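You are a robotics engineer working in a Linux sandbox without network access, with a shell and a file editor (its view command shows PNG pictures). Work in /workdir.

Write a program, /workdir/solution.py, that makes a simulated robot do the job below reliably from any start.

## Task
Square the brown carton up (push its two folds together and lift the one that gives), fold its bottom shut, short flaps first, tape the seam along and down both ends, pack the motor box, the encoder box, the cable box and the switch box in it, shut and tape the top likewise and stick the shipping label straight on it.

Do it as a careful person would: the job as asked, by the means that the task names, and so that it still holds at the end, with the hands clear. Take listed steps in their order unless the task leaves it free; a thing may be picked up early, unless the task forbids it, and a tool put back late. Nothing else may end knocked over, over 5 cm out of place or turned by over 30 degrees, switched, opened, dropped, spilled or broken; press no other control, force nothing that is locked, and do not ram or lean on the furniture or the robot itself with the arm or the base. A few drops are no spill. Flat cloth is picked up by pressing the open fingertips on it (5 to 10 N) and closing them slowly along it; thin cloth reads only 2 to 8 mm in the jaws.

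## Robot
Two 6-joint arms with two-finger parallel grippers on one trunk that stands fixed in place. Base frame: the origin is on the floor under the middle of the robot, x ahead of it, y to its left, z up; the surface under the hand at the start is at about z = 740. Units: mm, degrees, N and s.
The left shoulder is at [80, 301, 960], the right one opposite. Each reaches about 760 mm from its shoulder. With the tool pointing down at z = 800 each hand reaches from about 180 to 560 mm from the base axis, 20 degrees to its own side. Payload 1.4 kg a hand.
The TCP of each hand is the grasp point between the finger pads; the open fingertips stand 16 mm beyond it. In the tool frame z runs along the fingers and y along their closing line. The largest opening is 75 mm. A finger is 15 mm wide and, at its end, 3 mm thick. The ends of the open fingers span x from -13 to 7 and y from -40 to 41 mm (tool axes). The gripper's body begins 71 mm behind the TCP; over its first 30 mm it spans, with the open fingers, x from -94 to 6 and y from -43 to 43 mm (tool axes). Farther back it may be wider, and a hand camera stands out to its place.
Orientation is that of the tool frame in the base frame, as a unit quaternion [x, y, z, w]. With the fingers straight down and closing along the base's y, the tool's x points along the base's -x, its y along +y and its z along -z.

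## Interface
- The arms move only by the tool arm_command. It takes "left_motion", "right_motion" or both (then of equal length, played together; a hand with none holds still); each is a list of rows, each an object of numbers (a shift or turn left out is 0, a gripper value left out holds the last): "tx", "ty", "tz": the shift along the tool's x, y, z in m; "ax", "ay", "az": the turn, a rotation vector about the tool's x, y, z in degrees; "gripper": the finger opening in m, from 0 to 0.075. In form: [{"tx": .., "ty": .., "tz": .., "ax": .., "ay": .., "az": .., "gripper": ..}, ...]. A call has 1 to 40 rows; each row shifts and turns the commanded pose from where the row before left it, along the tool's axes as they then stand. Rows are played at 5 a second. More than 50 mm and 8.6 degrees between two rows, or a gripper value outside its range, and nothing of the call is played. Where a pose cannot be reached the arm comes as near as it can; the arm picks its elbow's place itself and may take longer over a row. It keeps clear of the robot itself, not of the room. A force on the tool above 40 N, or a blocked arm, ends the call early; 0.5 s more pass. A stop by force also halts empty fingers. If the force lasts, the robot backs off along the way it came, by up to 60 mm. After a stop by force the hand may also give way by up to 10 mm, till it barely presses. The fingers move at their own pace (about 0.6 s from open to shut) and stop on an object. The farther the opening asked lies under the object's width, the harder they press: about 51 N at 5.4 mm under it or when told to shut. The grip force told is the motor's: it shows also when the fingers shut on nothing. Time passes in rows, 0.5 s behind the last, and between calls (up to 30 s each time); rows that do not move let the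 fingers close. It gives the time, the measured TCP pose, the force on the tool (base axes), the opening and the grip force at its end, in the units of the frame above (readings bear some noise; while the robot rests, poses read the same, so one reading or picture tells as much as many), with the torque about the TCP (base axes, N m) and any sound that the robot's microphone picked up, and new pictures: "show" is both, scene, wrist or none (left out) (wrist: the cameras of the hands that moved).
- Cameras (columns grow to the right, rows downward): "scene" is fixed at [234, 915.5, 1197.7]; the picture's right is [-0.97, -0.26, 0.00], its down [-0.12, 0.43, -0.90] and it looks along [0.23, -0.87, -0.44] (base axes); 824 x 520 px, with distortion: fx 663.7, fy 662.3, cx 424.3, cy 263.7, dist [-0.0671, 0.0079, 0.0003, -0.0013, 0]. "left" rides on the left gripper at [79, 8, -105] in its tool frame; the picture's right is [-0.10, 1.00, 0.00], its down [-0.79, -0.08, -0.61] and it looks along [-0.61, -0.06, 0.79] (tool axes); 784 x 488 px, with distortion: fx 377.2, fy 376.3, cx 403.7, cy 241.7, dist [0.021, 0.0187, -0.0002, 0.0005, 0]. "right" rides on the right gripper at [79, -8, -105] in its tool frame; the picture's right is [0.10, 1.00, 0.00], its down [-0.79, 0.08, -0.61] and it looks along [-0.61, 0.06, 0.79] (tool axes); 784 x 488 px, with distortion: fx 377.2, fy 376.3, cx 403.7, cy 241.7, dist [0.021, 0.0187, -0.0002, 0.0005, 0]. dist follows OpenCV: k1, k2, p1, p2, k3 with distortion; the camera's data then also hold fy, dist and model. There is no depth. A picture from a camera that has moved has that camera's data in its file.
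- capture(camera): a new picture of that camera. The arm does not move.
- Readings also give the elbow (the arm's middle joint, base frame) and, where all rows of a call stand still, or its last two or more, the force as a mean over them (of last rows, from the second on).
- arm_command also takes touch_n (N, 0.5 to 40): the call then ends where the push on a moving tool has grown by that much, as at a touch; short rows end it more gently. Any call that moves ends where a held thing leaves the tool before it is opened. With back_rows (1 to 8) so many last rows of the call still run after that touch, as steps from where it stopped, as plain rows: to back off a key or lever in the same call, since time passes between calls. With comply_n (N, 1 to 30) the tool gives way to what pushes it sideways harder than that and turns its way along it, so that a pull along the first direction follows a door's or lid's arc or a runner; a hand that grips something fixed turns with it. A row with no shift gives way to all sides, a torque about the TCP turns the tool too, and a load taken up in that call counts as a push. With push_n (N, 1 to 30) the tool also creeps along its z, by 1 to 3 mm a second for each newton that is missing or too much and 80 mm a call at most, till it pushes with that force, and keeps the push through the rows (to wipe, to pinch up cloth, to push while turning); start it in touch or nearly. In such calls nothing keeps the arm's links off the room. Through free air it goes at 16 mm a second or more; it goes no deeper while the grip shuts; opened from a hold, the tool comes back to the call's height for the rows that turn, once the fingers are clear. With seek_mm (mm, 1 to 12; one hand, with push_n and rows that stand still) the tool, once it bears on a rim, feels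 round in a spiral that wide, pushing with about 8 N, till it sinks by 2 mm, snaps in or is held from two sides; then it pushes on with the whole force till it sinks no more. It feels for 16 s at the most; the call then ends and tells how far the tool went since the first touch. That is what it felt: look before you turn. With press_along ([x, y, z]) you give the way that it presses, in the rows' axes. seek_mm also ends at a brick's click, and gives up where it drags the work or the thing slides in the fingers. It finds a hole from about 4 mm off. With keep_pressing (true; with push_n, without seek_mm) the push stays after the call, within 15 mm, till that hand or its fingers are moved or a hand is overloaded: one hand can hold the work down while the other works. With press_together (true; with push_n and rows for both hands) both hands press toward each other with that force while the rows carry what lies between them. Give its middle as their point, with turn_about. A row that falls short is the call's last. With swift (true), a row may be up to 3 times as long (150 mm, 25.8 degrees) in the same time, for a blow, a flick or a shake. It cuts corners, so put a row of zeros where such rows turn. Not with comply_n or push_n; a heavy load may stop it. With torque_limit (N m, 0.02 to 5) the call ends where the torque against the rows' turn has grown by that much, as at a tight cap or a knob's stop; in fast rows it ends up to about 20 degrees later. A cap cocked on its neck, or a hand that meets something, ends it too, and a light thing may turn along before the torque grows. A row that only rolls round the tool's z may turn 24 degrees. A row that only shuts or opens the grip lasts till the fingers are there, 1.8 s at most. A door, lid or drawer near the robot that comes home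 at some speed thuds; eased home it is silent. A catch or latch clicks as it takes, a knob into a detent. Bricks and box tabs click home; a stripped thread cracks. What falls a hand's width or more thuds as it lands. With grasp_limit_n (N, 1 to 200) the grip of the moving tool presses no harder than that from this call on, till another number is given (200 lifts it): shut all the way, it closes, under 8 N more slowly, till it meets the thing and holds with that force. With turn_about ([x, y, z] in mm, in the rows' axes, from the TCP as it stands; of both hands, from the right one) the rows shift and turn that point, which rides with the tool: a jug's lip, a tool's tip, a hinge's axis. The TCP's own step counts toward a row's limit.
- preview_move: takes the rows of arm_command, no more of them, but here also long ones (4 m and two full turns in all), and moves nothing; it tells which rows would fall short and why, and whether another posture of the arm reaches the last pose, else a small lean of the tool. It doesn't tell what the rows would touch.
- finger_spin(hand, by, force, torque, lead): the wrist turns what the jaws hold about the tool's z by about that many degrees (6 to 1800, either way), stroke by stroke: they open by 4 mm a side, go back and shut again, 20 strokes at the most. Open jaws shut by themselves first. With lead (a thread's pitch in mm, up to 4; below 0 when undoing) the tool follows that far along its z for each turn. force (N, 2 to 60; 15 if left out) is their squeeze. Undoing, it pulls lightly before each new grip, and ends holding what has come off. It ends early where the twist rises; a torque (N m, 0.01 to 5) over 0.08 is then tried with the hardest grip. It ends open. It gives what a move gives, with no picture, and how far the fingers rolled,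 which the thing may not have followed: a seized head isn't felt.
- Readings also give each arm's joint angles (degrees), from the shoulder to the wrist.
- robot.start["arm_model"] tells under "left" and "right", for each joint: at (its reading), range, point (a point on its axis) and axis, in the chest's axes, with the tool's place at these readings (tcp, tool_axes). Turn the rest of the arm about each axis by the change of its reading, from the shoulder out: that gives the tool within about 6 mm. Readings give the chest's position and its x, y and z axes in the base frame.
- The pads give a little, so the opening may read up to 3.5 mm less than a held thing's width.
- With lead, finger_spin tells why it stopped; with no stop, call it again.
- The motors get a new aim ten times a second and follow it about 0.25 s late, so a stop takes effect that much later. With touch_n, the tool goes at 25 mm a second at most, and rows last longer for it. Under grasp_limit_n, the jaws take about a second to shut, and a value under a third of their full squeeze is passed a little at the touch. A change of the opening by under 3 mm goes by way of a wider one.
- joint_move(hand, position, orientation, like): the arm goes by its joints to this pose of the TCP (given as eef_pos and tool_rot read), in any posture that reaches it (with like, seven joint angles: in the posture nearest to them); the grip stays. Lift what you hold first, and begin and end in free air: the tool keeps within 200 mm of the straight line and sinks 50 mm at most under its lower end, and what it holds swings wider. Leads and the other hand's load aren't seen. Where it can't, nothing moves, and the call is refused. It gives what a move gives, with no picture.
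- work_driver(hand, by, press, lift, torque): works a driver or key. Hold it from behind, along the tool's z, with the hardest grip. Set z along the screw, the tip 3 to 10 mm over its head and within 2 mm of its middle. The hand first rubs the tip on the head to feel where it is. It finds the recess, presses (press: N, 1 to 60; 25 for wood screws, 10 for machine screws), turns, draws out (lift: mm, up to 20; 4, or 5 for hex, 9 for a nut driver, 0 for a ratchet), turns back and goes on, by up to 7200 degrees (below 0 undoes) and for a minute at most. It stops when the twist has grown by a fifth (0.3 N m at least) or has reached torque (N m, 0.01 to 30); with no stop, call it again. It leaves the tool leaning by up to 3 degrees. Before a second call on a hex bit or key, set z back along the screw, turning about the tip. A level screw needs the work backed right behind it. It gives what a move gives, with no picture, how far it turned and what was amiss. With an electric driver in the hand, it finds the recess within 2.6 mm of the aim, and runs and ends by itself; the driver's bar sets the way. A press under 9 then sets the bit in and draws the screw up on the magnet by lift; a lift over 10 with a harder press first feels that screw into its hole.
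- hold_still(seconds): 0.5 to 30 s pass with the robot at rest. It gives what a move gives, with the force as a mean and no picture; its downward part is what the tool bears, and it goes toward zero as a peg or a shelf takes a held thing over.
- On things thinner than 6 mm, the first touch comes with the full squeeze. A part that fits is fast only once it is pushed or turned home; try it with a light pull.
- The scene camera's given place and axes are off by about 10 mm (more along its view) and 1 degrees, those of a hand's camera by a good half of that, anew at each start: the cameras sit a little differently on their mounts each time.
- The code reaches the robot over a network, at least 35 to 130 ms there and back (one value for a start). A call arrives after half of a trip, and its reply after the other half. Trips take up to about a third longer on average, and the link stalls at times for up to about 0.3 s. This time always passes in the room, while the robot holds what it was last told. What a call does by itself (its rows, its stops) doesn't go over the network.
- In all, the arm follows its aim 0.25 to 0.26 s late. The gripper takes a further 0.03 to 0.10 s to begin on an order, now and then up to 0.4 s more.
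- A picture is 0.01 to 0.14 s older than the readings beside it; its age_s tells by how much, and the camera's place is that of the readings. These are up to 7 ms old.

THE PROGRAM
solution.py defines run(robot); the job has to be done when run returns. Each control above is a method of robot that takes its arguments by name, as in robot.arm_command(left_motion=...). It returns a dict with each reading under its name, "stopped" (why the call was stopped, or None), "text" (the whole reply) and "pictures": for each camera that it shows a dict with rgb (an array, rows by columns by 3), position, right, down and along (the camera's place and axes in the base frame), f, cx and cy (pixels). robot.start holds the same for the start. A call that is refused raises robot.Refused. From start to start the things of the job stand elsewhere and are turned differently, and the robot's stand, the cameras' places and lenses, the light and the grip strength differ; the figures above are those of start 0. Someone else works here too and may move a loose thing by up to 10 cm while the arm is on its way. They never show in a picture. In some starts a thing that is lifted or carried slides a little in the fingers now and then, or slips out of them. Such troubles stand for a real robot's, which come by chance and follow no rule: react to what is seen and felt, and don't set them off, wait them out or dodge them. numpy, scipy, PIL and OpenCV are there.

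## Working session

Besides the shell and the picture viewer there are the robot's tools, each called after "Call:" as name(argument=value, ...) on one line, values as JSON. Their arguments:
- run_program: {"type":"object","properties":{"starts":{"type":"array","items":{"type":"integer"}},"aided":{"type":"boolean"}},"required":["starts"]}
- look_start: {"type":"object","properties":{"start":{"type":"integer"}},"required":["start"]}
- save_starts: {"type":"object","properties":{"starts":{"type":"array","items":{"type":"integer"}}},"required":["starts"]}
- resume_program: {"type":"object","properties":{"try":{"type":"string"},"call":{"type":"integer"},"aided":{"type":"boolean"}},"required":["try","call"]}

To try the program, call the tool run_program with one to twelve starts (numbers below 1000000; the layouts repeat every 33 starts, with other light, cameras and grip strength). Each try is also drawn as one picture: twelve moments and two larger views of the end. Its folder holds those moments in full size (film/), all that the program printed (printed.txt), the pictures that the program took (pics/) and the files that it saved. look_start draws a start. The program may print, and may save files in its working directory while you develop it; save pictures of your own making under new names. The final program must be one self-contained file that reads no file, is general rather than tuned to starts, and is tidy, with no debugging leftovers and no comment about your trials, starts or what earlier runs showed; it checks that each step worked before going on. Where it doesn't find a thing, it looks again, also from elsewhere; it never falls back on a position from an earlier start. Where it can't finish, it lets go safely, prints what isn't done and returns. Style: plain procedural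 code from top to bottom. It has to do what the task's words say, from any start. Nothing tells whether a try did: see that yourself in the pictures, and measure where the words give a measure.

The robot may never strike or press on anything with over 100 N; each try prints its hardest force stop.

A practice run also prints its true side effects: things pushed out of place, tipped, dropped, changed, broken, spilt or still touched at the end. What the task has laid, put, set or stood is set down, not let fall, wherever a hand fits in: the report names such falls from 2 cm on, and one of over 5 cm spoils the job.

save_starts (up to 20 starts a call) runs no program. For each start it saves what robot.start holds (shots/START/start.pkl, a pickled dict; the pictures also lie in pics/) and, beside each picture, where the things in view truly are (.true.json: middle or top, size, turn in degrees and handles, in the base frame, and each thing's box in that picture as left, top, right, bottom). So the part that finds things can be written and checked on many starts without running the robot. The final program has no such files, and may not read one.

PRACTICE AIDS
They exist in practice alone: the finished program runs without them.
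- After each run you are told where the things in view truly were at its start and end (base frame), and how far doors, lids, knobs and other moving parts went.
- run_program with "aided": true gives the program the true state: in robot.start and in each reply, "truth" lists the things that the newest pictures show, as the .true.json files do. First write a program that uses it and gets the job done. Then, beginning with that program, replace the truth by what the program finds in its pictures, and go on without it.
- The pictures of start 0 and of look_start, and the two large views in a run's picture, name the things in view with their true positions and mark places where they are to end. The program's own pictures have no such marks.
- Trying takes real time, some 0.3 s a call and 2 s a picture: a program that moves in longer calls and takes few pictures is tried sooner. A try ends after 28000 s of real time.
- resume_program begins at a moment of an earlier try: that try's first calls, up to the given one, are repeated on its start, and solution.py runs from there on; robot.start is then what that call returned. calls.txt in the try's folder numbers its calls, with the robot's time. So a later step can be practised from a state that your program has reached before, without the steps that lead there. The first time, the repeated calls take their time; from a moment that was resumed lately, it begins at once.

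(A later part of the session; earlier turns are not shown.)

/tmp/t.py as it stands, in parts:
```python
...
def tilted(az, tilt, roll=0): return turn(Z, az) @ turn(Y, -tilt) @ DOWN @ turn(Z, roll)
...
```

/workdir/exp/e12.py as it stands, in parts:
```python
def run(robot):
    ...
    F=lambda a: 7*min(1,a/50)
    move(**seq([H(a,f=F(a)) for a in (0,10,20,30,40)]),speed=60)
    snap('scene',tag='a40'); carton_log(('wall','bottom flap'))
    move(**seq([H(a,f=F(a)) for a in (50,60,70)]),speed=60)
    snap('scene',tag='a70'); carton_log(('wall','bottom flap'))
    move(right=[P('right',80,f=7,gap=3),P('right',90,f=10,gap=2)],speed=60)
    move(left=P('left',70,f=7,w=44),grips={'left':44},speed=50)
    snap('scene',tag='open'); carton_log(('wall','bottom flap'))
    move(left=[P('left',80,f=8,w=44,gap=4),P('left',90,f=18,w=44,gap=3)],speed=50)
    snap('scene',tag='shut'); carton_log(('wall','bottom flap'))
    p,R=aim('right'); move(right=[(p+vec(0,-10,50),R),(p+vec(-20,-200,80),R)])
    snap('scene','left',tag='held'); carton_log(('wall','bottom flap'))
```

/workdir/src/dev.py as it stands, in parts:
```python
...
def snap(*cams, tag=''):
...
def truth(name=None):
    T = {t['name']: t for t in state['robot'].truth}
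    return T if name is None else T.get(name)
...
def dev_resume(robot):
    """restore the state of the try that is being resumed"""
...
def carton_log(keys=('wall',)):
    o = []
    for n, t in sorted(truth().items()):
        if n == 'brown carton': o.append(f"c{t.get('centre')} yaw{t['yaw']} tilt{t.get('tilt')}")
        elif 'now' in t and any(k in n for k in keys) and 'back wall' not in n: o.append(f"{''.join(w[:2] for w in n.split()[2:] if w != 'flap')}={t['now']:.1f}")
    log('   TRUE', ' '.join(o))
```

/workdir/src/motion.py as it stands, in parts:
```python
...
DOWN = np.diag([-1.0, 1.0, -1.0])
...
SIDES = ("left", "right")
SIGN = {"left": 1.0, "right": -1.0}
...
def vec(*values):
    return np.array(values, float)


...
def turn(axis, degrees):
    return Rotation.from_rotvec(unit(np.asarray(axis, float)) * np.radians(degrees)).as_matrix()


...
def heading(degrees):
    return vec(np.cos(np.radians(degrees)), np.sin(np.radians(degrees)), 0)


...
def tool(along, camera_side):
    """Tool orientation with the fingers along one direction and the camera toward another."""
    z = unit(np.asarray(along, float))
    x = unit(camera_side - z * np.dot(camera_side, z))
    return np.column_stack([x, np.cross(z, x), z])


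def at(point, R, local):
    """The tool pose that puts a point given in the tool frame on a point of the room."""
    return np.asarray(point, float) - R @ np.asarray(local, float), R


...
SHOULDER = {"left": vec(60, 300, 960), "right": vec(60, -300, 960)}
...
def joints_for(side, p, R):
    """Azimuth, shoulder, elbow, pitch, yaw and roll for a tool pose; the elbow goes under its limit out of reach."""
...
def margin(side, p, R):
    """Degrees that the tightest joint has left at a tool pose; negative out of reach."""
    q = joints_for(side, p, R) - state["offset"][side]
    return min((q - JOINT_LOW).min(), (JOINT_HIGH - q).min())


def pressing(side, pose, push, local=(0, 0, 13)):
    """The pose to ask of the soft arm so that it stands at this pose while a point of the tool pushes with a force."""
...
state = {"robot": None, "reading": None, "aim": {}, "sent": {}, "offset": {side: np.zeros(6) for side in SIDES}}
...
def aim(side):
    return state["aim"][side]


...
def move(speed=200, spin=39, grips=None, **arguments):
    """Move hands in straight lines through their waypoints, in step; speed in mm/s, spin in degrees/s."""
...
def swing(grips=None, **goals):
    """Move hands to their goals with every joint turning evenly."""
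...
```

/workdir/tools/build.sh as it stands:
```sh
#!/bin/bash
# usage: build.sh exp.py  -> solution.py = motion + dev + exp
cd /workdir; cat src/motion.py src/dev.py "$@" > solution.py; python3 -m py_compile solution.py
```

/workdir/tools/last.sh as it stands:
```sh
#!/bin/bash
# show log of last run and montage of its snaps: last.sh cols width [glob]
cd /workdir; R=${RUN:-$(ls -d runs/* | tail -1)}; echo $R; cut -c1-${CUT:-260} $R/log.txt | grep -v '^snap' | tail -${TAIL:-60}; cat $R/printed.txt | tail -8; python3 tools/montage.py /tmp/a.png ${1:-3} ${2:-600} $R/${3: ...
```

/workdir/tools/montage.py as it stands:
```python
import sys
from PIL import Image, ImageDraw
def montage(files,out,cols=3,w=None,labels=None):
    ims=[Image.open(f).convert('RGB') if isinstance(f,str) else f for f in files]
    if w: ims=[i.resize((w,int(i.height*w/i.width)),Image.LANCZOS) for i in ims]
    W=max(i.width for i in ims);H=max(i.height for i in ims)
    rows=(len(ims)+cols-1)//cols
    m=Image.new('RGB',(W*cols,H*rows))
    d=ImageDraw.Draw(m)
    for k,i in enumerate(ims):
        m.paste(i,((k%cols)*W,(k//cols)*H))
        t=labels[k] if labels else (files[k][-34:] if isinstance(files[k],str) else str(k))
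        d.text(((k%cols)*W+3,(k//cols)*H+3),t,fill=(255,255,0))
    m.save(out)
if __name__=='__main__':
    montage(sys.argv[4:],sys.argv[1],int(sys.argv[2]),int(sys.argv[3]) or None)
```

```bash
cd /workdir
cat > exp/e15.py <<'E'
def short():
    rb=state['robot']
    c=vec(394,1,923.5); u=heading(-92); T=(-3,0,13)
    def P(side,a,r=58,gap=8,tau=30,f=0):
        n=u*SIGN[side]; t=np.radians(a); k=np.radians(tau)
        R=tool(n*np.sin(k)-Z*np.cos(k),-n); out=(-np.cos(t)*n+np.sin(t)*Z)
        return pressing(side,at(c-120*n+r*(np.sin(t)*n+np.cos(t)*Z)+gap*out,R,T),-f*out)
    def H(*a,**k): return {s:P(s,*a,**k) for s in SIDES}
    def seq(L): return {s:[h[s] for h in L] for s in SIDES}
    move(**H(144,tau=18,f=4),speed=100)
    rb.hold_still(seconds=5)
    snap('scene',tag=f'a'); carton_log(('bottom flap',))
    move(**seq([H(b,tau=25) for b in range(130,69,-20)]+[H(50,r=70,gap=30)]),speed=120)
def run(robot):
    dev_resume(robot); short()
    c=vec(395.5,0,927.5); u=heading(-92); fwd=np.cross(Z,u)
    def RL(k=25): k=np.radians(k); return tool(u*np.sin(k)-Z*np.cos(k),-u)
    def RR(): return tilted(40,35,30)
    def P(side,a,r=65,gap=6,f=0,w=0):
        n=fwd*SIGN[side]; t=np.radians(a); out=(-np.cos(t)*n+np.sin(t)*Z)
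        R,T,y=(RL(),(0,0,13),-45) if side=='left' else (RR(),(3,0,13),30)
        if side=='right': gap+=2+max(0,20*np.tan(np.radians(30-a)))
        p=c+y*u-86.5*n+r*(np.sin(t)*n+np.cos(t)*Z)+gap*out+n*w/2
        return pressing(side,at(p,R,T),-f*out)
    def H(*a,**k): return {s:P(s,*a,**k) for s in SIDES}
    def seq(L): return {s:[h[s] for h in L] for s in SIDES}
    p,R=aim('left');p2,R2=aim('right')
    move(left=(p+vec(0,30,45),turn(X,-10)@R),right=(p2+vec(0,-30,45),turn(X,10)@R2))
    swing(**H(0,r=105,gap=8))
    move(**H(0,gap=12))
    snap('scene',tag='pre'); carton_log(('wall','bottom flap'))
    F=lambda a: 4.5*min(1,a/60)
    move(**seq([H(a,f=F(a)) for a in (0,10,20,30,40)]),speed=60)
    snap('scene',tag='a40'); carton_log(('wall','bottom flap'))
    move(**seq([H(a,f=F(a)) for a in (50,60,70)]),speed=60)
    snap('scene',tag='a70'); carton_log(('wall','bottom flap'))
    move(right=[P('right',80,f=6,gap=3),P('right',90,f=8,gap=2)],speed=60)
    move(left=P('left',70,f=4,w=44),grips={'left':44},speed=50)
    snap('scene',tag='open'); carton_log(('wall','bottom flap'))
    move(left=[P('left',80,f=6,w=44,gap=4),P('left',90,f=15,w=44,gap=3)],speed=50)
    snap('scene',tag='shut'); carton_log(('wall','bottom flap'))
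    p,R=aim('right'); move(right=[(p+vec(0,-10,50),R),(p+vec(-20,-200,80),R)])
    snap('scene','left',tag='held'); carton_log(('wall','bottom flap'))
E
tools/build.sh exp/e15.py
```

```text
(no output)
```

Call:
resume_program(try="023_start4", call=51, aided=true)

```text
start 4: the program ran to its end; ended at 85 s after 20 calls; force stops 0; side effects: spares carton back bottom is still touched; picture: runs/028_start4/film.png
truly, at the start (base frame, mm): brown carton middle [430.0, 105.0, 742.0], turned -90.0 degrees; motor box middle [492.0, 329.0, 760.0], turned -51.0 degrees; brown carton inside top [385.0, 105.0, 828.0], turned -90.0 degrees; encoder box middle [512.0, 459.0, 757.0], turned -89.0 degrees; cable box middle [634.0, 184.0, 754.0], turned -118.0 degrees; switch box middle [625.0, 440.0, 755.0], turned 146.0 degrees; shipping label middle [625.0, -335.0, 815.0], turned -90.0 degrees; tennis ball middle [360.0, 500.0, 777.0], turned -90.0 degrees; brown carton back bottom flap middle [336.0, -65.0, 752.0], turned to 0.0 degrees (shut 90.0, open 0.0); brown carton right bottom flap middle [340.0, -100.0, 745.0], turned to -0.0 degrees (shut 90.0, open 0.0); white dish middle [360.0, 500.0, 751.0], turned -90.0 degrees; brown carton back wall middle [430.0, -65.0, 752.0], turned to 178.0 degrees (shut 90.0, open 0.0); brown carton front bottom flap middle [336.0, 105.0, 742.0], turned to 0.0 degrees (shut 90.0, open 0.0); brown carton right wall middle [430.0, -100.0, 745.0], turned to 2.0 degrees (shut 90.0, open 0.0); blue shorts middle [26.0, 643.0, 766.0], its own corners (two of the hem, then the upper outer ends) [[76.0, 628.0, 741.0], [-6.0, 598.0, 741.0], [-17.0, 655.0, 761.0], [-9.0, 674.0, 741.0]], the middle of its top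 edge [-56.0, 623.0, 759.0], 28% lying open; brown carton left bottom flap middle [340.0, 140.0, 749.0], turned to 0.0 degrees (shut 90.0, open 0.0)
truly, at the end (base frame, mm): brown carton middle [340.0, -103.0, 885.0], turned -130.0 degrees; brown carton inside top [408.0, -161.0, 925.0], turned -130.0 degrees; shipping label middle [625.0, -335.0, 815.0], turned -90.0 degrees; brown carton right bottom flap middle [357.0, -221.0, 929.0], turned to 87.1 degrees (shut 90.0, open 0.0); brown carton back bottom flap middle [453.0, -201.0, 961.0], turned to 40.4 degrees (shut 90.0, open 0.0); brown carton right wall middle [327.0, -253.0, 880.0], turned to 89.4 degrees (shut 90.0, open 0.0); brown carton front bottom flap middle [347.0, -109.0, 978.0], turned to 6.5 degrees (shut 90.0, open 0.0); brown carton back wall middle [471.0, -217.0, 876.0], turned to 90.6 degrees (shut 90.0, open 0.0); brown carton left wall middle [485.0, -67.0, 880.0], turned to 89.4 degrees (shut 90.0, open 0.0); brown carton left bottom flap middle [458.0, -101.0, 929.0], turned to 87.1 degrees (shut 90.0, open 0.0); brown carton left top flap middle [482.0, -64.0, 791.0], turned to -0.0 degrees (shut 90.0, open 0.0); brown carton right top flap middle [323.0, -250.0, 791.0], turned to -0.0 degrees (shut 90.0, open 0.0); brown carton front top flap middle [336.0, -99.0, 791.0], turned to -1.4 degrees (shut 90.0, open 0.0); brown carton back top flap middle [467.0, -213.0, 783.0], turned to 1.6 degrees (shut 90.0, open 0.0); red tape gun middle [395.0, -358.0, 769.0], turned 10.0 degrees; label feeder middle [651.0, -335.0, 777.0], turned -90.0 degrees
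truly, parts that move: brown carton back bottom flap turns from 90 (shut) to 0 (open) degrees: 0 at the start, 0 to 90.3 on the way, 40.4 at the end; brown carton right bottom flap turns from 90 (shut) to 0 (open) degrees: -0 at the start, -0 to 144.8 on the way, 87.1 at the end; brown carton back wall turns from 90 (shut) to 0 (open) degrees: 178 at the start, 87.9 to 178 on the way, 90.6 at the end; brown carton front bottom flap turns from 90 (shut) to 0 (open) degrees: 0 at the start, 0 to 20.2 on the way, 6.5 at the end; brown carton right wall turns from 90 (shut) to 0 (open) degrees: 2 at the start, 2 to 92.1 on the way, 89.4 at the end; brown carton left bottom flap turns from 90 (shut) to 0 (open) degrees: 0 at the start, 0 to 147.1 on the way, 87.1 at the end; brown carton left wall turns from 90 (shut) to 0 (open) degrees: 90.6 at the start, 89.4 to 92.1 on the way, 89.4 at the end; brown carton left top flap turns from 90 (shut) to 0 (open) degrees: 0 at the start, 0 to 0 on the way, -0 at the end
```

```bash
cd /workdir; CUT=190 tools/last.sh 4 400
```

```text
runs/028_start4
resumed /workdir/runs/023_start4/states.pkl 51
#52 t=60.4 rt=1  L[398.2  91.2 892.7] e[  7.6 -16.9   8.7] F[-2.  -1.7  1.6] w0.0 R[389.4 -88.6 891.7] e[ 6.6 17.8  8.1] F[4.4 5.1 3.2] w0.0 
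#53 t=65.9 rt=10 {'seconds': 5} L[397.8  91.5 892.2] e[  7.1 -16.6   8.3] F[ 1.2 -2.   1.9] w0.0 R[389.4 -88.6 891.7] e[ 6.6 17.8  8.1] F[0.6 2.4 2. ] w0.0 
   TRUE c[309.0, 3.0, 876.0] yaw-92.0 tilt90 babo=0.1 frbo=0.0 lebo=147.1 ribo=144.8
#55 t=68.1 rt=14  L[397.1  95.5 999.1] e[-0.2 -0.2 -2.2] F[-3.   0.3 -3. ] w0.0 R[389.7 -93.9 998.5] e[-1.  -0.2 -2.8] F[-2.5 -0.8 -2.4] w0.0 
#56 t=69.1 rt=15  L[ 399.   126.  1043.3] e[ 1.7  0.3 -3. ] F[-3.2  0.3 -3.2] w0.0 R[ 391.6 -124.3 1042.9] e[ 0.9 -0.6 -3.3] F[ 0.1  0.4 -2.1] w0.0 
#57 t=71.8 rt=18  L[ 305.5   53.3 1043.4] e[ 2.6 -0.4 -0.9] F[2.  0.  0.2] w0.0 R[ 497.6  -41.4 1047.4] e[-1.8 -3.   2.8] F[-6.3 -3.6 -4.5] w0.0 
#58 t=72.8 rt=20  L[ 300.7   52.7 1004.3] e[ 1.9 -1.2  0. ] F[ 3.6 -1.3  2. ] w0.0 R[ 503.3  -39.2 1004.2] e[ 0.  -0.7 -0.4] F[2.9 1.9 1.7] w0.0 
   TRUE c[309.0, 3.0, 876.0] yaw-92.0 tilt90 babo=0.7 frbo=0.0 lebo=87.6 lewa=90.4 ribo=86.1 riwa=90.4
#60 t=75.3 rt=25  L[332.2  54.4 996.5] e[-28.9   1.9   6.4] F[-7.6  1.9  2.5] w0.0 R[454.7 -43.3 999.3] e[31.6 -3.7 19.4] F[6.4 0.1 3.8] w0.0 
   TRUE c[303.0, 9.0, 876.0] yaw-99.0 tilt90 babo=24.0 frbo=16.9 lebo=87.5 lewa=91.4 ribo=86.4 riwa=91.4
#62 t=76.9 rt=29  L[340.7  59.5 970.8] e[-34.5   3.5  14.4] F[-5.4  0.   7.1] w0.0 R[438.1 -41.3 977.9] e[40.1  4.  32.5] F[6.7 0.1 5. ] w0.0 
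   TRUE c[315.0, 15.0, 876.0] yaw-102.0 tilt90 babo=51.3 frbo=20.2 lebo=88.4 lewa=91.2 ribo=86.4 riwa=91.2
#64 t=78.4 rt=32  R[420.8 -45.1 938.3] e[32.6 10.6 31.8] F[2.8 0.4 6. ] w0.0 
#65 t=79.7 rt=34  L[388.3  54.1 960.9] e[-8.5 -0.5  4. ] F[ 1.  -1.   1.2] w44.1 
   TRUE c[387.0, 4.0, 876.0] yaw-140.0 tilt90 babo=44.7 frbo=8.2 lebo=88.7 lewa=92.0 ribo=96.3 riwa=92.0
#67 t=82.0 rt=39  L[392.3  56.7 945.6] e[ 16.2 -16.7  47.9] F[-3.9  1.7 14.8] w43.7 
   TRUE c[387.0, 4.0, 876.0] yaw-140.0 tilt90 babo=44.7 frbo=13.6 lebo=87.7 lewa=90.7 ribo=96.2 riwa=90.7
#69 t=84.4 rt=43  R[ 368.4 -253.3  988.8] e[0.1 2.5 2.3] F[-3.1  1.6 -2.3] w0.0 
   TRUE c[340.0, -103.0, 885.0] yaw-130.0 tilt93 babo=40.4 frbo=6.5 lebo=87.1 lewa=89.4 ribo=87.1 riwa=89.4
```

View /tmp/a.png

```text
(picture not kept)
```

```bash
cd /workdir; python3 -c "
import cv2,numpy as np
a=[cv2.resize(cv2.imread('runs/028_start4/'+n)[40:300,220:500],None,fx=2,fy=2) for n in ('s03_a40_scene.png','s04_a70_scene.png')]
cv2.imwrite('/tmp/a.png',(255*(np.hstack(a)/255.)**.7).astype('uint8'))"
```

```text
(no output)
```

View /tmp/a.png

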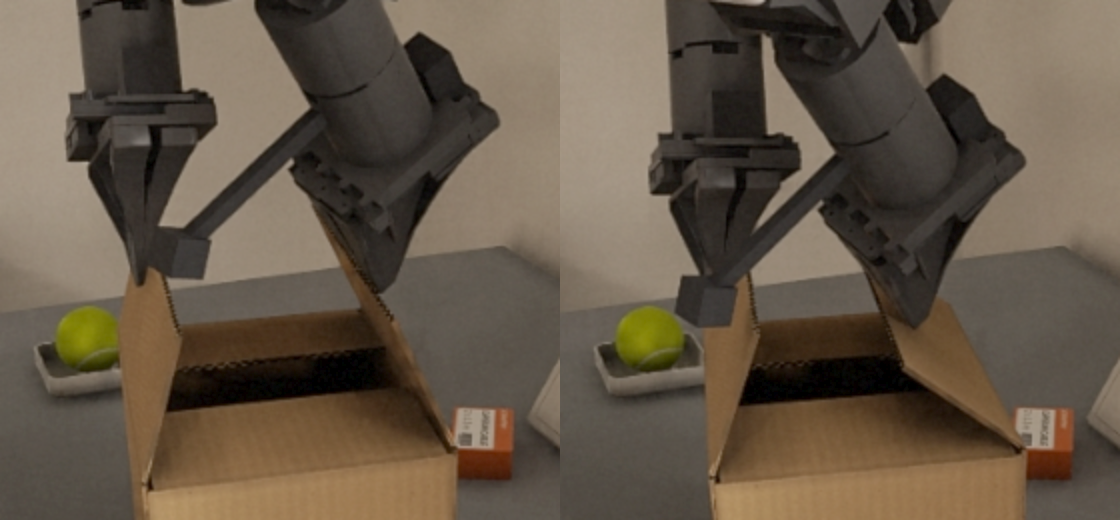

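```bash
cd /workdir; python3 - <<'E'
s=open('exp/e15.py').read()
s=s.replace("H(144,tau=18,f=4)","H(151,tau=16,f=4.3)")
s=s.replace("(RL(),(0,0,13),-45) if side=='left' else (RR(),(3,0,13),30)","(RL(),(0,0,13),-20-0.3*a) if side=='left' else (RR(),(3,0,13),10+0.25*a)")
open('exp/e15.py','w').write(s)
E
tools/build.sh exp/e15.py
```

```text
(no output)
```

Call:
resume_program(try="023_start4", call=51, aided=true)

```text
start 4: the program ran to its end; ended at 85 s after 20 calls; force stops 0; side effects: none; picture: runs/029_start4/film.png
truly, at the start (base frame, mm): brown carton middle [430.0, 105.0, 742.0], turned -90.0 degrees; motor box middle [492.0, 329.0, 760.0], turned -51.0 degrees; brown carton inside top [385.0, 105.0, 828.0], turned -90.0 degrees; encoder box middle [512.0, 459.0, 757.0], turned -89.0 degrees; cable box middle [634.0, 184.0, 754.0], turned -118.0 degrees; switch box middle [625.0, 440.0, 755.0], turned 146.0 degrees; shipping label middle [625.0, -335.0, 815.0], turned -90.0 degrees; tennis ball middle [360.0, 500.0, 777.0], turned -90.0 degrees; brown carton back bottom flap middle [336.0, -65.0, 752.0], turned to 0.0 degrees (shut 90.0, open 0.0); brown carton right bottom flap middle [340.0, -100.0, 745.0], turned to -0.0 degrees (shut 90.0, open 0.0); white dish middle [360.0, 500.0, 751.0], turned -90.0 degrees; brown carton back wall middle [430.0, -65.0, 752.0], turned to 178.0 degrees (shut 90.0, open 0.0); brown carton front bottom flap middle [336.0, 105.0, 742.0], turned to 0.0 degrees (shut 90.0, open 0.0); brown carton right wall middle [430.0, -100.0, 745.0], turned to 2.0 degrees (shut 90.0, open 0.0); blue shorts middle [26.0, 643.0, 766.0], its own corners (two of the hem, then the upper outer ends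) [[76.0, 628.0, 741.0], [-6.0, 598.0, 741.0], [-17.0, 655.0, 761.0], [-9.0, 674.0, 741.0]], the middle of its top edge [-56.0, 623.0, 759.0], 28% lying open; brown carton left bottom flap middle [340.0, 140.0, 749.0], turned to 0.0 degrees (shut 90.0, open 0.0)
truly, at the end (base frame, mm): brown carton middle [416.0, -8.0, 876.0], turned -140.0 degrees; motor box middle [492.0, 329.0, 760.0], turned -51.0 degrees; brown carton inside top [472.0, -74.0, 921.0], turned -140.0 degrees; encoder box middle [512.0, 459.0, 757.0], turned -89.0 degrees; shipping label middle [625.0, -335.0, 815.0], turned -90.0 degrees; brown carton front bottom flap middle [421.0, -13.0, 970.0], turned to 9.3 degrees (shut 90.0, open 0.0); brown carton front top flap middle [416.0, -7.0, 783.0], turned to -1.4 degrees (shut 90.0, open 0.0); brown carton right wall middle [377.0, -155.0, 876.0], turned to 87.7 degrees (shut 90.0, open 0.0); brown carton right bottom flap middle [411.0, -128.0, 923.0], turned to 89.8 degrees (shut 90.0, open 0.0); brown carton left bottom flap middle [529.0, -24.0, 922.0], turned to 91.0 degrees (shut 90.0, open 0.0); brown carton left wall middle [563.0, 2.0, 876.0], turned to 87.7 degrees (shut 90.0, open 0.0); brown carton back bottom flap middle [505.0, -123.0, 959.0], turned to 42.3 degrees (shut 90.0, open 0.0); brown carton right top flap middle [377.0, -155.0, 787.0], turned to -0.0 degrees (shut 90.0, open 0.0); brown carton back wall middle [524.0, -145.0, 876.0], turned to 92.3 degrees (shut 90.0, open 0.0); brown carton left top flap middle [563.0, 2.0, 787.0], turned to -0.0 degrees (shut 90.0, open 0.0); red tape gun middle [394.0, -356.0, 769.0], turned 10.0 degrees
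truly, parts that move: brown carton back bottom flap turns from 90 (shut) to 0 (open) degrees: 0 at the start, 0 to 90.3 on the way, 42.3 at the end; brown carton right bottom flap turns from 90 (shut) to 0 (open) degrees: -0 at the start, -0 to 151.4 on the way, 89.8 at the end; brown carton back wall turns from 90 (shut) to 0 (open) degrees: 178 at the start, 87.9 to 178 on the way, 92.3 at the end; brown carton front bottom flap turns from 90 (shut) to 0 (open) degrees: 0 at the start, 0 to 23.4 on the way, 9.3 at the end; brown carton right wall turns from 90 (shut) to 0 (open) degrees: 2 at the start, 2 to 92.1 on the way, 87.7 at the end; brown carton left bottom flap turns from 90 (shut) to 0 (open) degrees: 0 at the start, 0 to 153.6 on the way, 91 at the end; brown carton left wall turns from 90 (shut) to 0 (open) degrees: 90.6 at the start, 87.7 to 92.1 on the way, 87.7 at the end; brown carton left top flap turns from 90 (shut) to 0 (open) degrees: 0 at the start, 0 to 0 on the way, -0 at the end
```

```bash
cd /workdir; CUT=190 tools/last.sh 4 400
```

```text
runs/029_start4
resumed /workdir/runs/023_start4/states.pkl 51
#52 t=60.6 rt=1  L[397.8  96.8 890.7] e[  7.2 -18.9  10.2] F[ 0.6 -3.6  2. ] w0.0 R[389.3 -93.9 889.5] e[ 7.2 20.1  9.3] F[1.7 3.6 3.2] w0.0 
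#53 t=66.1 rt=7 {'seconds': 5} L[397.3  97.  890.3] e[  6.8 -18.6   9.7] F[ 0.1 -2.9  1.5] w0.0 R[389.3 -94.7 889.5] e[ 7.2 19.3  9.3] F[-0.5  2.1  0.8] w0.0 
   TRUE c[309.0, 3.0, 876.0] yaw-92.0 tilt90 babo=0.1 frbo=0.0 lebo=153.6 ribo=151.4
#55 t=68.2 rt=11  L[397.1  95.5 999.5] e[-0.2 -0.2 -1.7] F[-1.3  0.2 -1.7] w0.0 R[389.1 -94.1 998.3] e[-1.6 -0.4 -2.9] F[-2.2 -0.3 -1.9] w0.0 
#56 t=69.2 rt=12  L[ 398.6  125.3 1044.2] e[ 1.3 -0.4 -2. ] F[-2.4 -0.4 -2.6] w0.0 R[ 391.6 -124.4 1043.5] e[ 0.9 -0.7 -2.7] F[3.2 1.1 1.1] w0.0 
#57 t=72.0 rt=14  L[ 303.8   28.8 1042.3] e[ 1.9  0.1 -2. ] F[0.1 0.2 0. ] w0.0 R[ 498.9  -20.7 1047.7] e[-1.1 -2.4  3. ] F[3.2 0.4 2. ] w0.0 
#58 t=72.9 rt=16  L[ 300.5   28.3 1002.9] e[ 2.5 -0.6 -1.4] F[ 1.6 -1.4  2. ] w0.0 R[ 504.2  -19.6 1005.5] e[ 0.2 -1.1  0.8] F[4.9 2.  2.4] w0.0 
   TRUE c[309.0, 3.0, 876.0] yaw-92.0 tilt90 babo=0.8 frbo=0.0 lebo=91.6 lewa=90.4 ribo=90.1 riwa=90.4
#60 t=75.4 rt=20  L[ 329.2   34.  1001.6] e[-31.3  -5.7  11.7] F[-7.5  1.1  3.6] w0.0 R[456.8 -29.3 999.1] e[33.3  0.3 19.3] F[7.9 1.7 2.8] w0.0 
   TRUE c[303.0, 11.0, 876.0] yaw-98.0 tilt90 babo=24.4 frbo=16.2 lebo=91.5 lewa=87.7 ribo=90.1 riwa=87.7
#62 t=77.5 rt=23  L[338.4  45.6 975.2] e[-36.6  -6.4  19. ] F[-9.6 -0.2  6.9] w0.0 R[436.6 -34.7 977. ] e[38.5  8.2 31.6] F[3.6 0.1 3.9] w0.0 
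   TRUE c[312.0, 12.0, 876.0] yaw-99.0 tilt90 babo=52.0 frbo=23.4 lebo=91.5 lewa=87.7 ribo=90.1 riwa=87.7
#64 t=78.9 rt=26  R[418.4 -44.5 939. ] e[30.3 13.6 32.4] F[ 0.4 -1.2  4.4] w0.0 
#65 t=80.1 rt=28  L[366.4  48.9 967.2] e[-30.3  -1.8  10.4] F[-9.9  0.7  1.6] w43.7 
   TRUE c[365.0, 19.0, 876.0] yaw-120.0 tilt90 babo=44.8 frbo=20.2 lebo=91.4 lewa=92.1 ribo=90.0 riwa=92.1
#67 t=82.3 rt=32  L[364.2  54.3 950.9] e[-11.9 -21.1  53. ] F[-10.3   2.6  15.3] w43.4 
   TRUE c[367.0, 18.0, 876.0] yaw-120.0 tilt90 babo=43.8 frbo=21.8 lebo=91.3 lewa=92.1 ribo=90.0 riwa=92.1
#69 t=84.4 rt=35  R[ 367.  -260.3  984.7] e[-1.1 -2.2 -1.9] F[-3.   0.7 -2.7] w0.0 
   TRUE c[416.0, -8.0, 876.0] yaw-140.0 tilt90 babo=42.3 frbo=9.3 lebo=91.0 lewa=87.7 ribo=89.8 riwa=87.7
```

View /tmp/a.png

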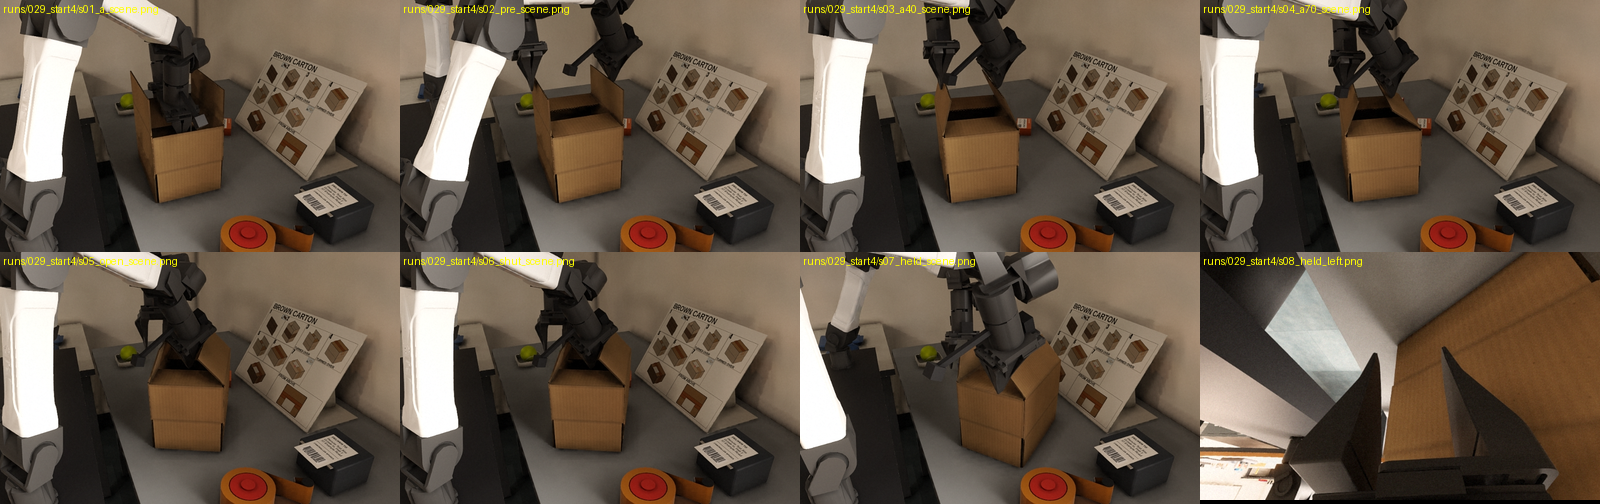

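```bash
cd /workdir; python3 - <<'E'
s=open('exp/e15.py').read()
s=s[s.index('def run'):].replace("; short()","")
a=s.index("    p,R=aim('left');p2"); b=s.index("    F=lambda")
s=s[:a]+s[b:]
s=s.replace("4.5*min(1,a/60)","8.5*min(1,(a+3)/18)").replace("r=65","r=68").replace("f=6,gap=3","f=9,gap=3").replace("f=8,gap=2","f=11,gap=2").replace("f=4,w=44","f=8,w=44").replace("f=6,w=44","f=9,w=44").replace("f=15,w=44","f=20,w=44").replace("w=44","w=40").replace("'left':44","'left':40")
open('exp/e16.py','w').write(s)
E
tools/build.sh exp/e16.py
```

```text
(no output)
```

Call:
resume_program(try="029_start4", call=58, aided=true)

```text
start 4: the program ran to its end; ended at 85 s after 12 calls; force stops 0; side effects: none; picture: runs/030_start4/film.png
truly, at the start (base frame, mm): brown carton middle [430.0, 105.0, 742.0], turned -90.0 degrees; motor box middle [492.0, 329.0, 760.0], turned -51.0 degrees; brown carton inside top [385.0, 105.0, 828.0], turned -90.0 degrees; encoder box middle [512.0, 459.0, 757.0], turned -89.0 degrees; cable box middle [634.0, 184.0, 754.0], turned -118.0 degrees; switch box middle [625.0, 440.0, 755.0], turned 146.0 degrees; shipping label middle [625.0, -335.0, 815.0], turned -90.0 degrees; tennis ball middle [360.0, 500.0, 777.0], turned -90.0 degrees; brown carton back bottom flap middle [336.0, -65.0, 752.0], turned to 0.0 degrees (shut 90.0, open 0.0); brown carton right bottom flap middle [340.0, -100.0, 745.0], turned to -0.0 degrees (shut 90.0, open 0.0); white dish middle [360.0, 500.0, 751.0], turned -90.0 degrees; brown carton back wall middle [430.0, -65.0, 752.0], turned to 178.0 degrees (shut 90.0, open 0.0); brown carton front bottom flap middle [336.0, 105.0, 742.0], turned to 0.0 degrees (shut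 90.0, open 0.0); brown carton right wall middle [430.0, -100.0, 745.0], turned to 2.0 degrees (shut 90.0, open 0.0); blue shorts middle [26.0, 643.0, 766.0], its own corners (two of the hem, then the upper outer ends) [[76.0, 628.0, 741.0], [-6.0, 598.0, 741.0], [-17.0, 655.0, 761.0], [-9.0, 674.0, 741.0]], the middle of its top edge [-56.0, 623.0, 759.0], 28% lying open; brown carton left bottom flap middle [340.0, 140.0, 749.0], turned to 0.0 degrees (shut 90.0, open 0.0)
truly, at the end (base frame, mm): brown carton middle [416.0, -6.0, 876.0], turned -141.0 degrees; motor box middle [492.0, 329.0, 760.0], turned -51.0 degrees; brown carton inside top [471.0, -73.0, 921.0], turned -141.0 degrees; encoder box middle [512.0, 459.0, 757.0], turned -89.0 degrees; shipping label middle [625.0, -335.0, 815.0], turned -90.0 degrees; brown carton front bottom flap middle [423.0, -15.0, 969.0], turned to 15.2 degrees (shut 90.0, open 0.0); brown carton front top flap middle [415.0, -5.0, 783.0], turned to -0.7 degrees (shut 90.0, open 0.0); brown carton right wall middle [375.0, -151.0, 876.0], turned to 89.2 degrees (shut 90.0, open 0.0); brown carton right bottom flap middle [409.0, -124.0, 924.0], turned to 89.6 degrees (shut 90.0, open 0.0); brown carton left bottom flap middle [530.0, -24.0, 922.0], turned to 91.0 degrees (shut 90.0, open 0.0); brown carton left wall middle [564.0, 3.0, 876.0], turned to 89.2 degrees (shut 90.0, open 0.0); brown carton back bottom flap middle [509.0, -124.0, 964.0], turned to 32.6 degrees (shut 90.0, open 0.0); brown carton right top flap middle [375.0, -151.0, 787.0], turned to -0.0 degrees (shut 90.0, open 0.0); red tape gun middle [394.0, -356.0, 769.0], turned 10.0 degrees; brown carton left top flap middle [564.0, 3.0, 787.0], turned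 to -0.0 degrees (shut 90.0, open 0.0); brown carton back wall middle [524.0, -142.0, 876.0], turned to 90.8 degrees (shut 90.0, open 0.0)
truly, parts that move: brown carton back bottom flap turns from 90 (shut) to 0 (open) degrees: 0 at the start, 0 to 59 on the way, 32.6 at the end; brown carton right bottom flap turns from 90 (shut) to 0 (open) degrees: -0 at the start, -0 to 151.4 on the way, 89.6 at the end; brown carton back wall turns from 90 (shut) to 0 (open) degrees: 178 at the start, 89.4 to 178 on the way, 90.8 at the end; brown carton front bottom flap turns from 90 (shut) to 0 (open) degrees: 0 at the start, 0 to 35.2 on the way, 15.2 at the end; brown carton right wall turns from 90 (shut) to 0 (open) degrees: 2 at the start, 2 to 90.6 on the way, 89.2 at the end; brown carton left bottom flap turns from 90 (shut) to 0 (open) degrees: 0 at the start, 0 to 153.6 on the way, 91 at the end; brown carton left wall turns from 90 (shut) to 0 (open) degrees: 90.6 at the start, 87.7 to 90.6 on the way, 89.2 at the end; brown carton left top flap turns from 90 (shut) to 0 (open) degrees: 0 at the start, 0 to 0 on the way, -0 at the end
```

```bash
cd /workdir; CUT=190 tools/last.sh 3 500
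```

```text
runs/030_start4
resumed /workdir/runs/029_start4/states.pkl 58
#59 t=76.3 rt=4  L[359.8  40.  995.3] e[-26.5  -1.1   7.9] F[-8.1  3.5  1.8] w0.0 R[418.6 -35.7 979.4] e[33.1  1.7 19.4] F[5.  0.7 5.5] w0.0 
   TRUE c[315.0, 28.0, 876.0] yaw-107.0 tilt90 babo=59.0 frbo=35.2 lebo=91.4 lewa=87.7 ribo=90.0 riwa=87.7
#61 t=78.2 rt=8  L[377.2  54.1 958.7] e[-5.2 -2.1 11.3] F[-4.3  0.6  1.4] w0.0 R[395.1 -49.2 944.1] e[19.8  3.3 16.1] F[3.9 0.4 6. ] w0.0 
   TRUE c[359.0, 26.0, 876.0] yaw-118.0 tilt90 babo=32.9 frbo=18.6 lebo=91.4 lewa=87.7 ribo=89.9 riwa=87.7
#63 t=79.6 rt=11  R[407.5 -51.  937. ] e[32.4 15.3 42.3] F[ 3.5 -1.8 12.1] w0.0 
#64 t=80.6 rt=13  L[362.6  63.2 956.8] e[-39.7   8.4   9.3] F[-4.5  0.5  5.6] w39.4 
   TRUE c[354.0, 28.0, 876.0] yaw-118.0 tilt90 babo=32.9 frbo=32.7 lebo=91.4 lewa=87.7 ribo=89.9 riwa=87.7
#66 t=83.2 rt=17  L[356.4  72.5 939.2] e[-12.6 -11.1  54.5] F[-2.8 -1.2 23.3] w39.2 
   TRUE c[355.0, 28.0, 876.0] yaw-118.0 tilt90 babo=32.9 frbo=32.8 lebo=91.4 lewa=87.7 ribo=89.9 riwa=87.7
#68 t=85.2 rt=21  R[ 354.1 -269.   972.8] e[-0.9 -2.7 -1.9] F[2.  0.9 1.1] w0.0 
   TRUE c[416.0, -6.0, 876.0] yaw-141.0 tilt90 babo=32.6 frbo=15.2 lebo=91.0 lewa=89.2 ribo=89.6 riwa=89.2
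```

View /tmp/a.png

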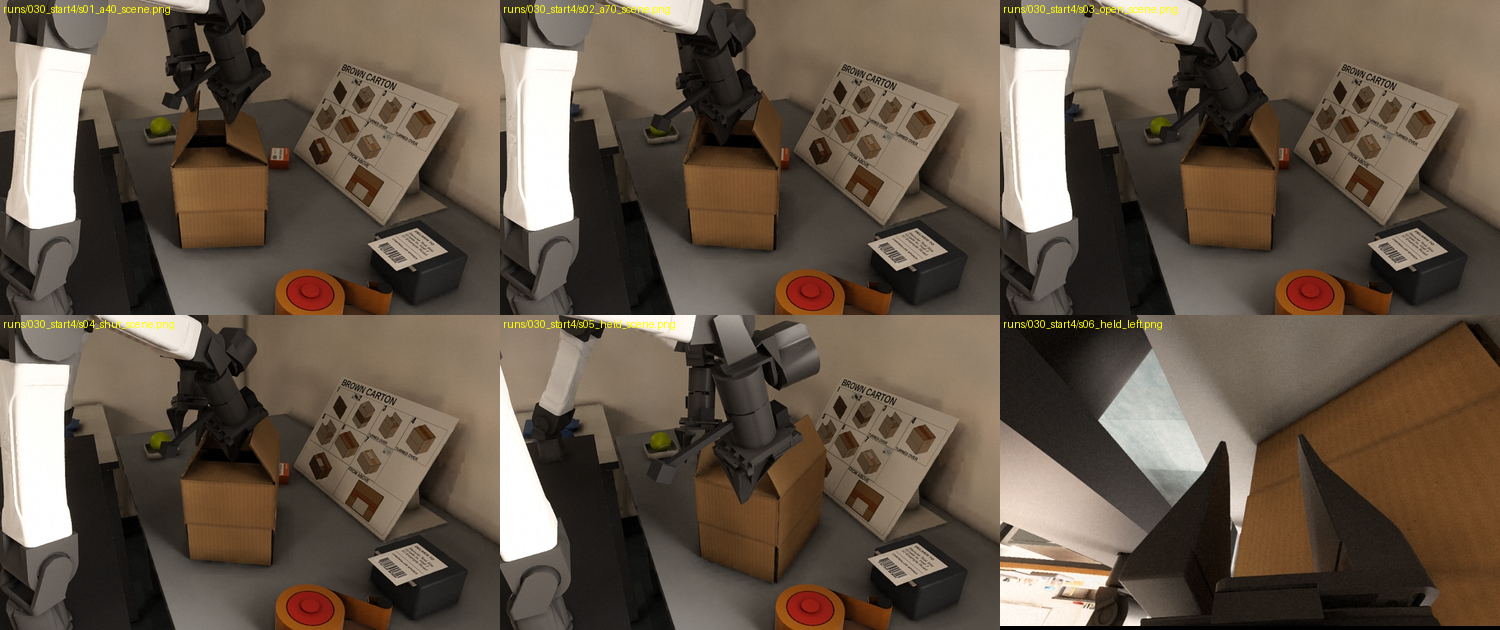

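```bash
cd /workdir; cat > tools/body.py <<'E'
import numpy as np
exec(open('/workdir/src/motion.py').read())
from scipy.spatial import cKDTree
np.set_printoptions(precision=1,suppress=True,linewidth=200)
def tilted(az, tilt, roll=0): return turn(Z, az) @ turn(Y, -tilt) @ DOWN @ turn(Z, roll)
def _box(lo,hi,step=10):
    g=[np.linspace(a,b,max(2,int(np.ceil((b-a)/step))+1)) for a,b in zip(lo,hi)]
    return np.stack(np.meshgrid(*g,indexing='ij'),-1).reshape(-1,3)
def hand_pts(side,w=0):
    """points with radii in tool frame"""
    P=[]
    for z in np.arange(13,-72,-6):
        d=13-z; x0=-13-81*d/84; t=3+d*0.25
        for x in np.linspace(x0,7,max(3,int((7-x0)/8))):
            for s in (1,-1):
                P+=[(x,s*w/2,z,0),(x,s*min(w/2+t,max(43,w/2+3)),z,0)]
    P+=[(*p,0) for p in _box((-94,-43,-101),(6,43,-71))]
    P+=[(-44,0,z,31) for z in np.arange(-110,-190,-10)]
    c=vec(84,8*SIGN[side],-112); P+=[(*(c+p),0) for p in _box((-16,-16,-16),(16,16,16),16)]
    P+=[(*(vec(-14,0,-135)+(c-vec(-14,0,-135))*t),7) for t in np.linspace(0,1,10)]
    return np.array(P,float)
_c={}
def arm_pts(side,p,R,w=0,hand_only=False):
    if (side,w) not in _c: _c[side,w]=hand_pts(side,w)
    H=_c[side,w].copy(); H[:,:3]=p+H[:,:3]@R.T
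    if hand_only: return H
    q=joints_for(side,p,R)
    link=lambda a: np.sin(np.radians(a))*heading(q[0])+np.cos(np.radians(a))*Z
    s=SHOULDER[side]+20*heading(q[0]); e=s+264*link(q[1]); k=e+252.2*link(q[1]+q[2]-13.75); wj=k+74*link(q[1]+q[2]+q[3])
    L=[(*(a+(b-a)*t),r) for a,b,r in ((s,e,36),(e,k,34),(k,wj,40)) for t in np.linspace(0,1,12)]
    return np.r_[H,L]
def gap(A,B):
    d=np.linalg.norm(A[:,None,:3]-B[None,:,:3],axis=2)-A[:,None,3]-B[None,:,3]
    return d.min()
def plate_gap(A,o,e1,e2,l1,l2):
    """plate from o, spanning [0,l1] along e1 and [-l2,l2] along e2, 4 thick"""
    d=A[:,:3]-o; a=d@e1; b=d@e2; n=d@np.cross(e1,e2)
    return (np.sqrt(np.maximum(0,np.maximum(-a,a-l1))**2+np.maximum(0,abs(b)-l2)**2+n**2)-2-A[:,3])
E
cat > /tmp/t.py <<'E'
exec(open('/workdir/tools/body.py').read())
import itertools
u=heading(-90); fwd=X
def P(side,c,a,R,du=0,r=62,g=6):
    n=fwd*SIGN[side]; t=np.radians(a); out=(-np.cos(t)*n+np.sin(t)*Z)
    return at(c-SIGN[side]*du*u-86.5*n+r*(np.sin(t)*n+np.cos(t)*Z)+g*out,R,(0,0,13))
res=[]
for zc in (927.5,):
 for (azl,tl,rl),(azr,tr,rr) in itertools.product(itertools.product((-30,-50,-70),(45,60),(-40,0,40,80)),itertools.product((40,60,75),(35,45),(-80,-40,0,40,80))):
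    RL,RR=tilted(azl,tl,rl),tilted(azr,tr,rr)
    ms=[min(margin(s,*P(s,vec(cx,0,zz),a,R,g=g)) for s,R in (('left',RL),('right',RR)) for a,g in ((0,25),(45,0),(90,0))) for cx,zz in ((350,zc),(420,zc),(350,845))]
    if min(ms)<12: continue
    c=vec(390,0,zc); G=[];C=[]
    for a in (0,25,50,70,90):
        A,B=arm_pts('left',*P('left',c,a,RL)),arm_pts('right',*P('right',c,a,RR))
        G.append(gap(A[::2],B[::2]))
        t=np.radians(a)
        for s in (1,-1):
            n=fwd*s
            for Q,pp in ((A,P('left',c,a,RL)),(B,P('right',c,a,RR))):
                Q=Q[np.linalg.norm(Q[:,:3]-pp[0],axis=1)>45]
                C.append(plate_gap(Q,c-86.5*n,np.sin(t)*n+np.cos(t)*Z,u,85,118).min()); C.append(plate_gap(Q,c-86.5*n,-Z,u,180,122).min())
    res.append((min(min(G),min(C)),round(min(G)),round(min(C)),np.round(ms),(azl,tl,rl),(azr,tr,rr)))
res.sort(key=lambda r:-r[0])
for r in res[:14]: print(r[1:])
E
time python3 /tmp/t.py
```

```text
(31, 19, array([22., 14., 22.]), (-70, 45, 80), (40, 35, 40))
(19, 18, array([42., 28., 34.]), (-50, 45, -40), (40, 35, 40))
(22, 16, array([34., 34., 28.]), (-30, 60, 80), (40, 35, -40))
(20, 16, array([34., 29., 28.]), (-30, 60, 80), (60, 35, -40))
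(21, 16, array([33., 18., 28.]), (-30, 60, 80), (75, 35, -40))
(18, 16, array([42., 28., 33.]), (-70, 45, 40), (40, 35, 40))
(15, 15, array([42., 28., 36.]), (-30, 45, -40), (40, 35, 40))
(14, 16, array([34., 41., 28.]), (-30, 60, 80), (60, 45, -40))
(13, 19, array([36., 28., 27.]), (-30, 60, 0), (40, 35, 40))
(12, 14, array([34., 41., 28.]), (-30, 60, 80), (40, 45, -40))
(19, 12, array([34., 39., 28.]), (-30, 60, 80), (75, 45, -40))
(22, 12, array([22., 14., 22.]), (-70, 45, 80), (75, 45, -40))
(28, 12, array([31., 28., 22.]), (-30, 60, -40), (40, 35, 40))
(14, 12, array([31., 18., 22.]), (-30, 60, -40), (75, 35, -40))
real	0m31.853s
user	0m24.932s
sys	0m6.896s
```

```bash
cd /workdir; cat > exp/e17.py <<'E'
def run(robot):
    dev_resume(robot); rb=state['robot']
    c=vec(395.5,0,927.5); u=heading(-92); fwd=np.cross(Z,u)
    def P(side,a,r=62,gap=5,f=0):
        n=fwd*SIGN[side]; t=np.radians(a); out=(-np.cos(t)*n+np.sin(t)*Z)
        R=tilted(-72,43,35) if side=='left' else tilted(40,35,40)
        if side=='right': gap+=2+max(0,23*np.tan(np.radians(28-a)))
        du=12*np.clip((a-50)/30,0,1)
        p=c-SIGN[side]*du*u-86.5*n+r*(np.sin(t)*n+np.cos(t)*Z)+gap*out
        return pressing(side,at(p,R,(0,0,13)),-f*out)
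    def H(*a,**k): return {s:P(s,*a,**k) for s in SIDES}
    def seq(L): return {s:[h[s] for h in L] for s in SIDES}
    p,R=aim('left');p2,R2=aim('right')
    move(left=(p+vec(0,30,45),turn(X,-10)@R),right=(p2+vec(0,-30,45),turn(X,10)@R2))
    swing(**H(0,r=105,gap=8))
    move(**H(0,gap=12))
    F=lambda a: 7.5*min(1,(a+2)/17)
    move(**seq([H(a,f=F(a)) for a in (0,8,16,24,32,40)]),speed=60)
    snap('scene',tag='a40'); carton_log(('wall','bottom flap'))
    move(**seq([H(a,f=F(a)) for a in (50,60,70)]),speed=60)
    snap('scene',tag='a70'); carton_log(('wall','bottom flap'))
    move(**seq([H(80,f=8,gap=3),H(90,f=10,gap=2)]),speed=60)
    rb.hold_still(seconds=4)
    snap('scene',tag='shut'); carton_log(('wall','bottom flap'))
    move(**seq([H(a,f=f) for a,f in ((80,5),(65,2),(50,0),(40,0))]+[H(40,r=100,gap=10)]),speed=100)
    p,R=aim('right'); move(right=(p+vec(-60,-250,40),R))
    snap('scene',tag='rest'); carton_log(('wall','bottom flap'))
    t=truth('brown carton inside'); c=vec(*t['top'][:2],927.5); u=heading(t['yaw'])
    RL=tool(u*np.sin(np.radians(25))-Z*np.cos(np.radians(25)),-u)
    Q=lambda h,f=0: pressing('left',at(c-50*u+h*Z,RL,(0,0,13)),-f*Z)
    move(left=Q(85),grips={'left':60})
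    move(left=[Q(50),Q(35,8),Q(20,15),Q(2,24)],speed=60)
    snap('scene','left',tag='held'); carton_log(('wall','bottom flap'))
E
tools/build.sh exp/e17.py
```

```text
(no output)
```

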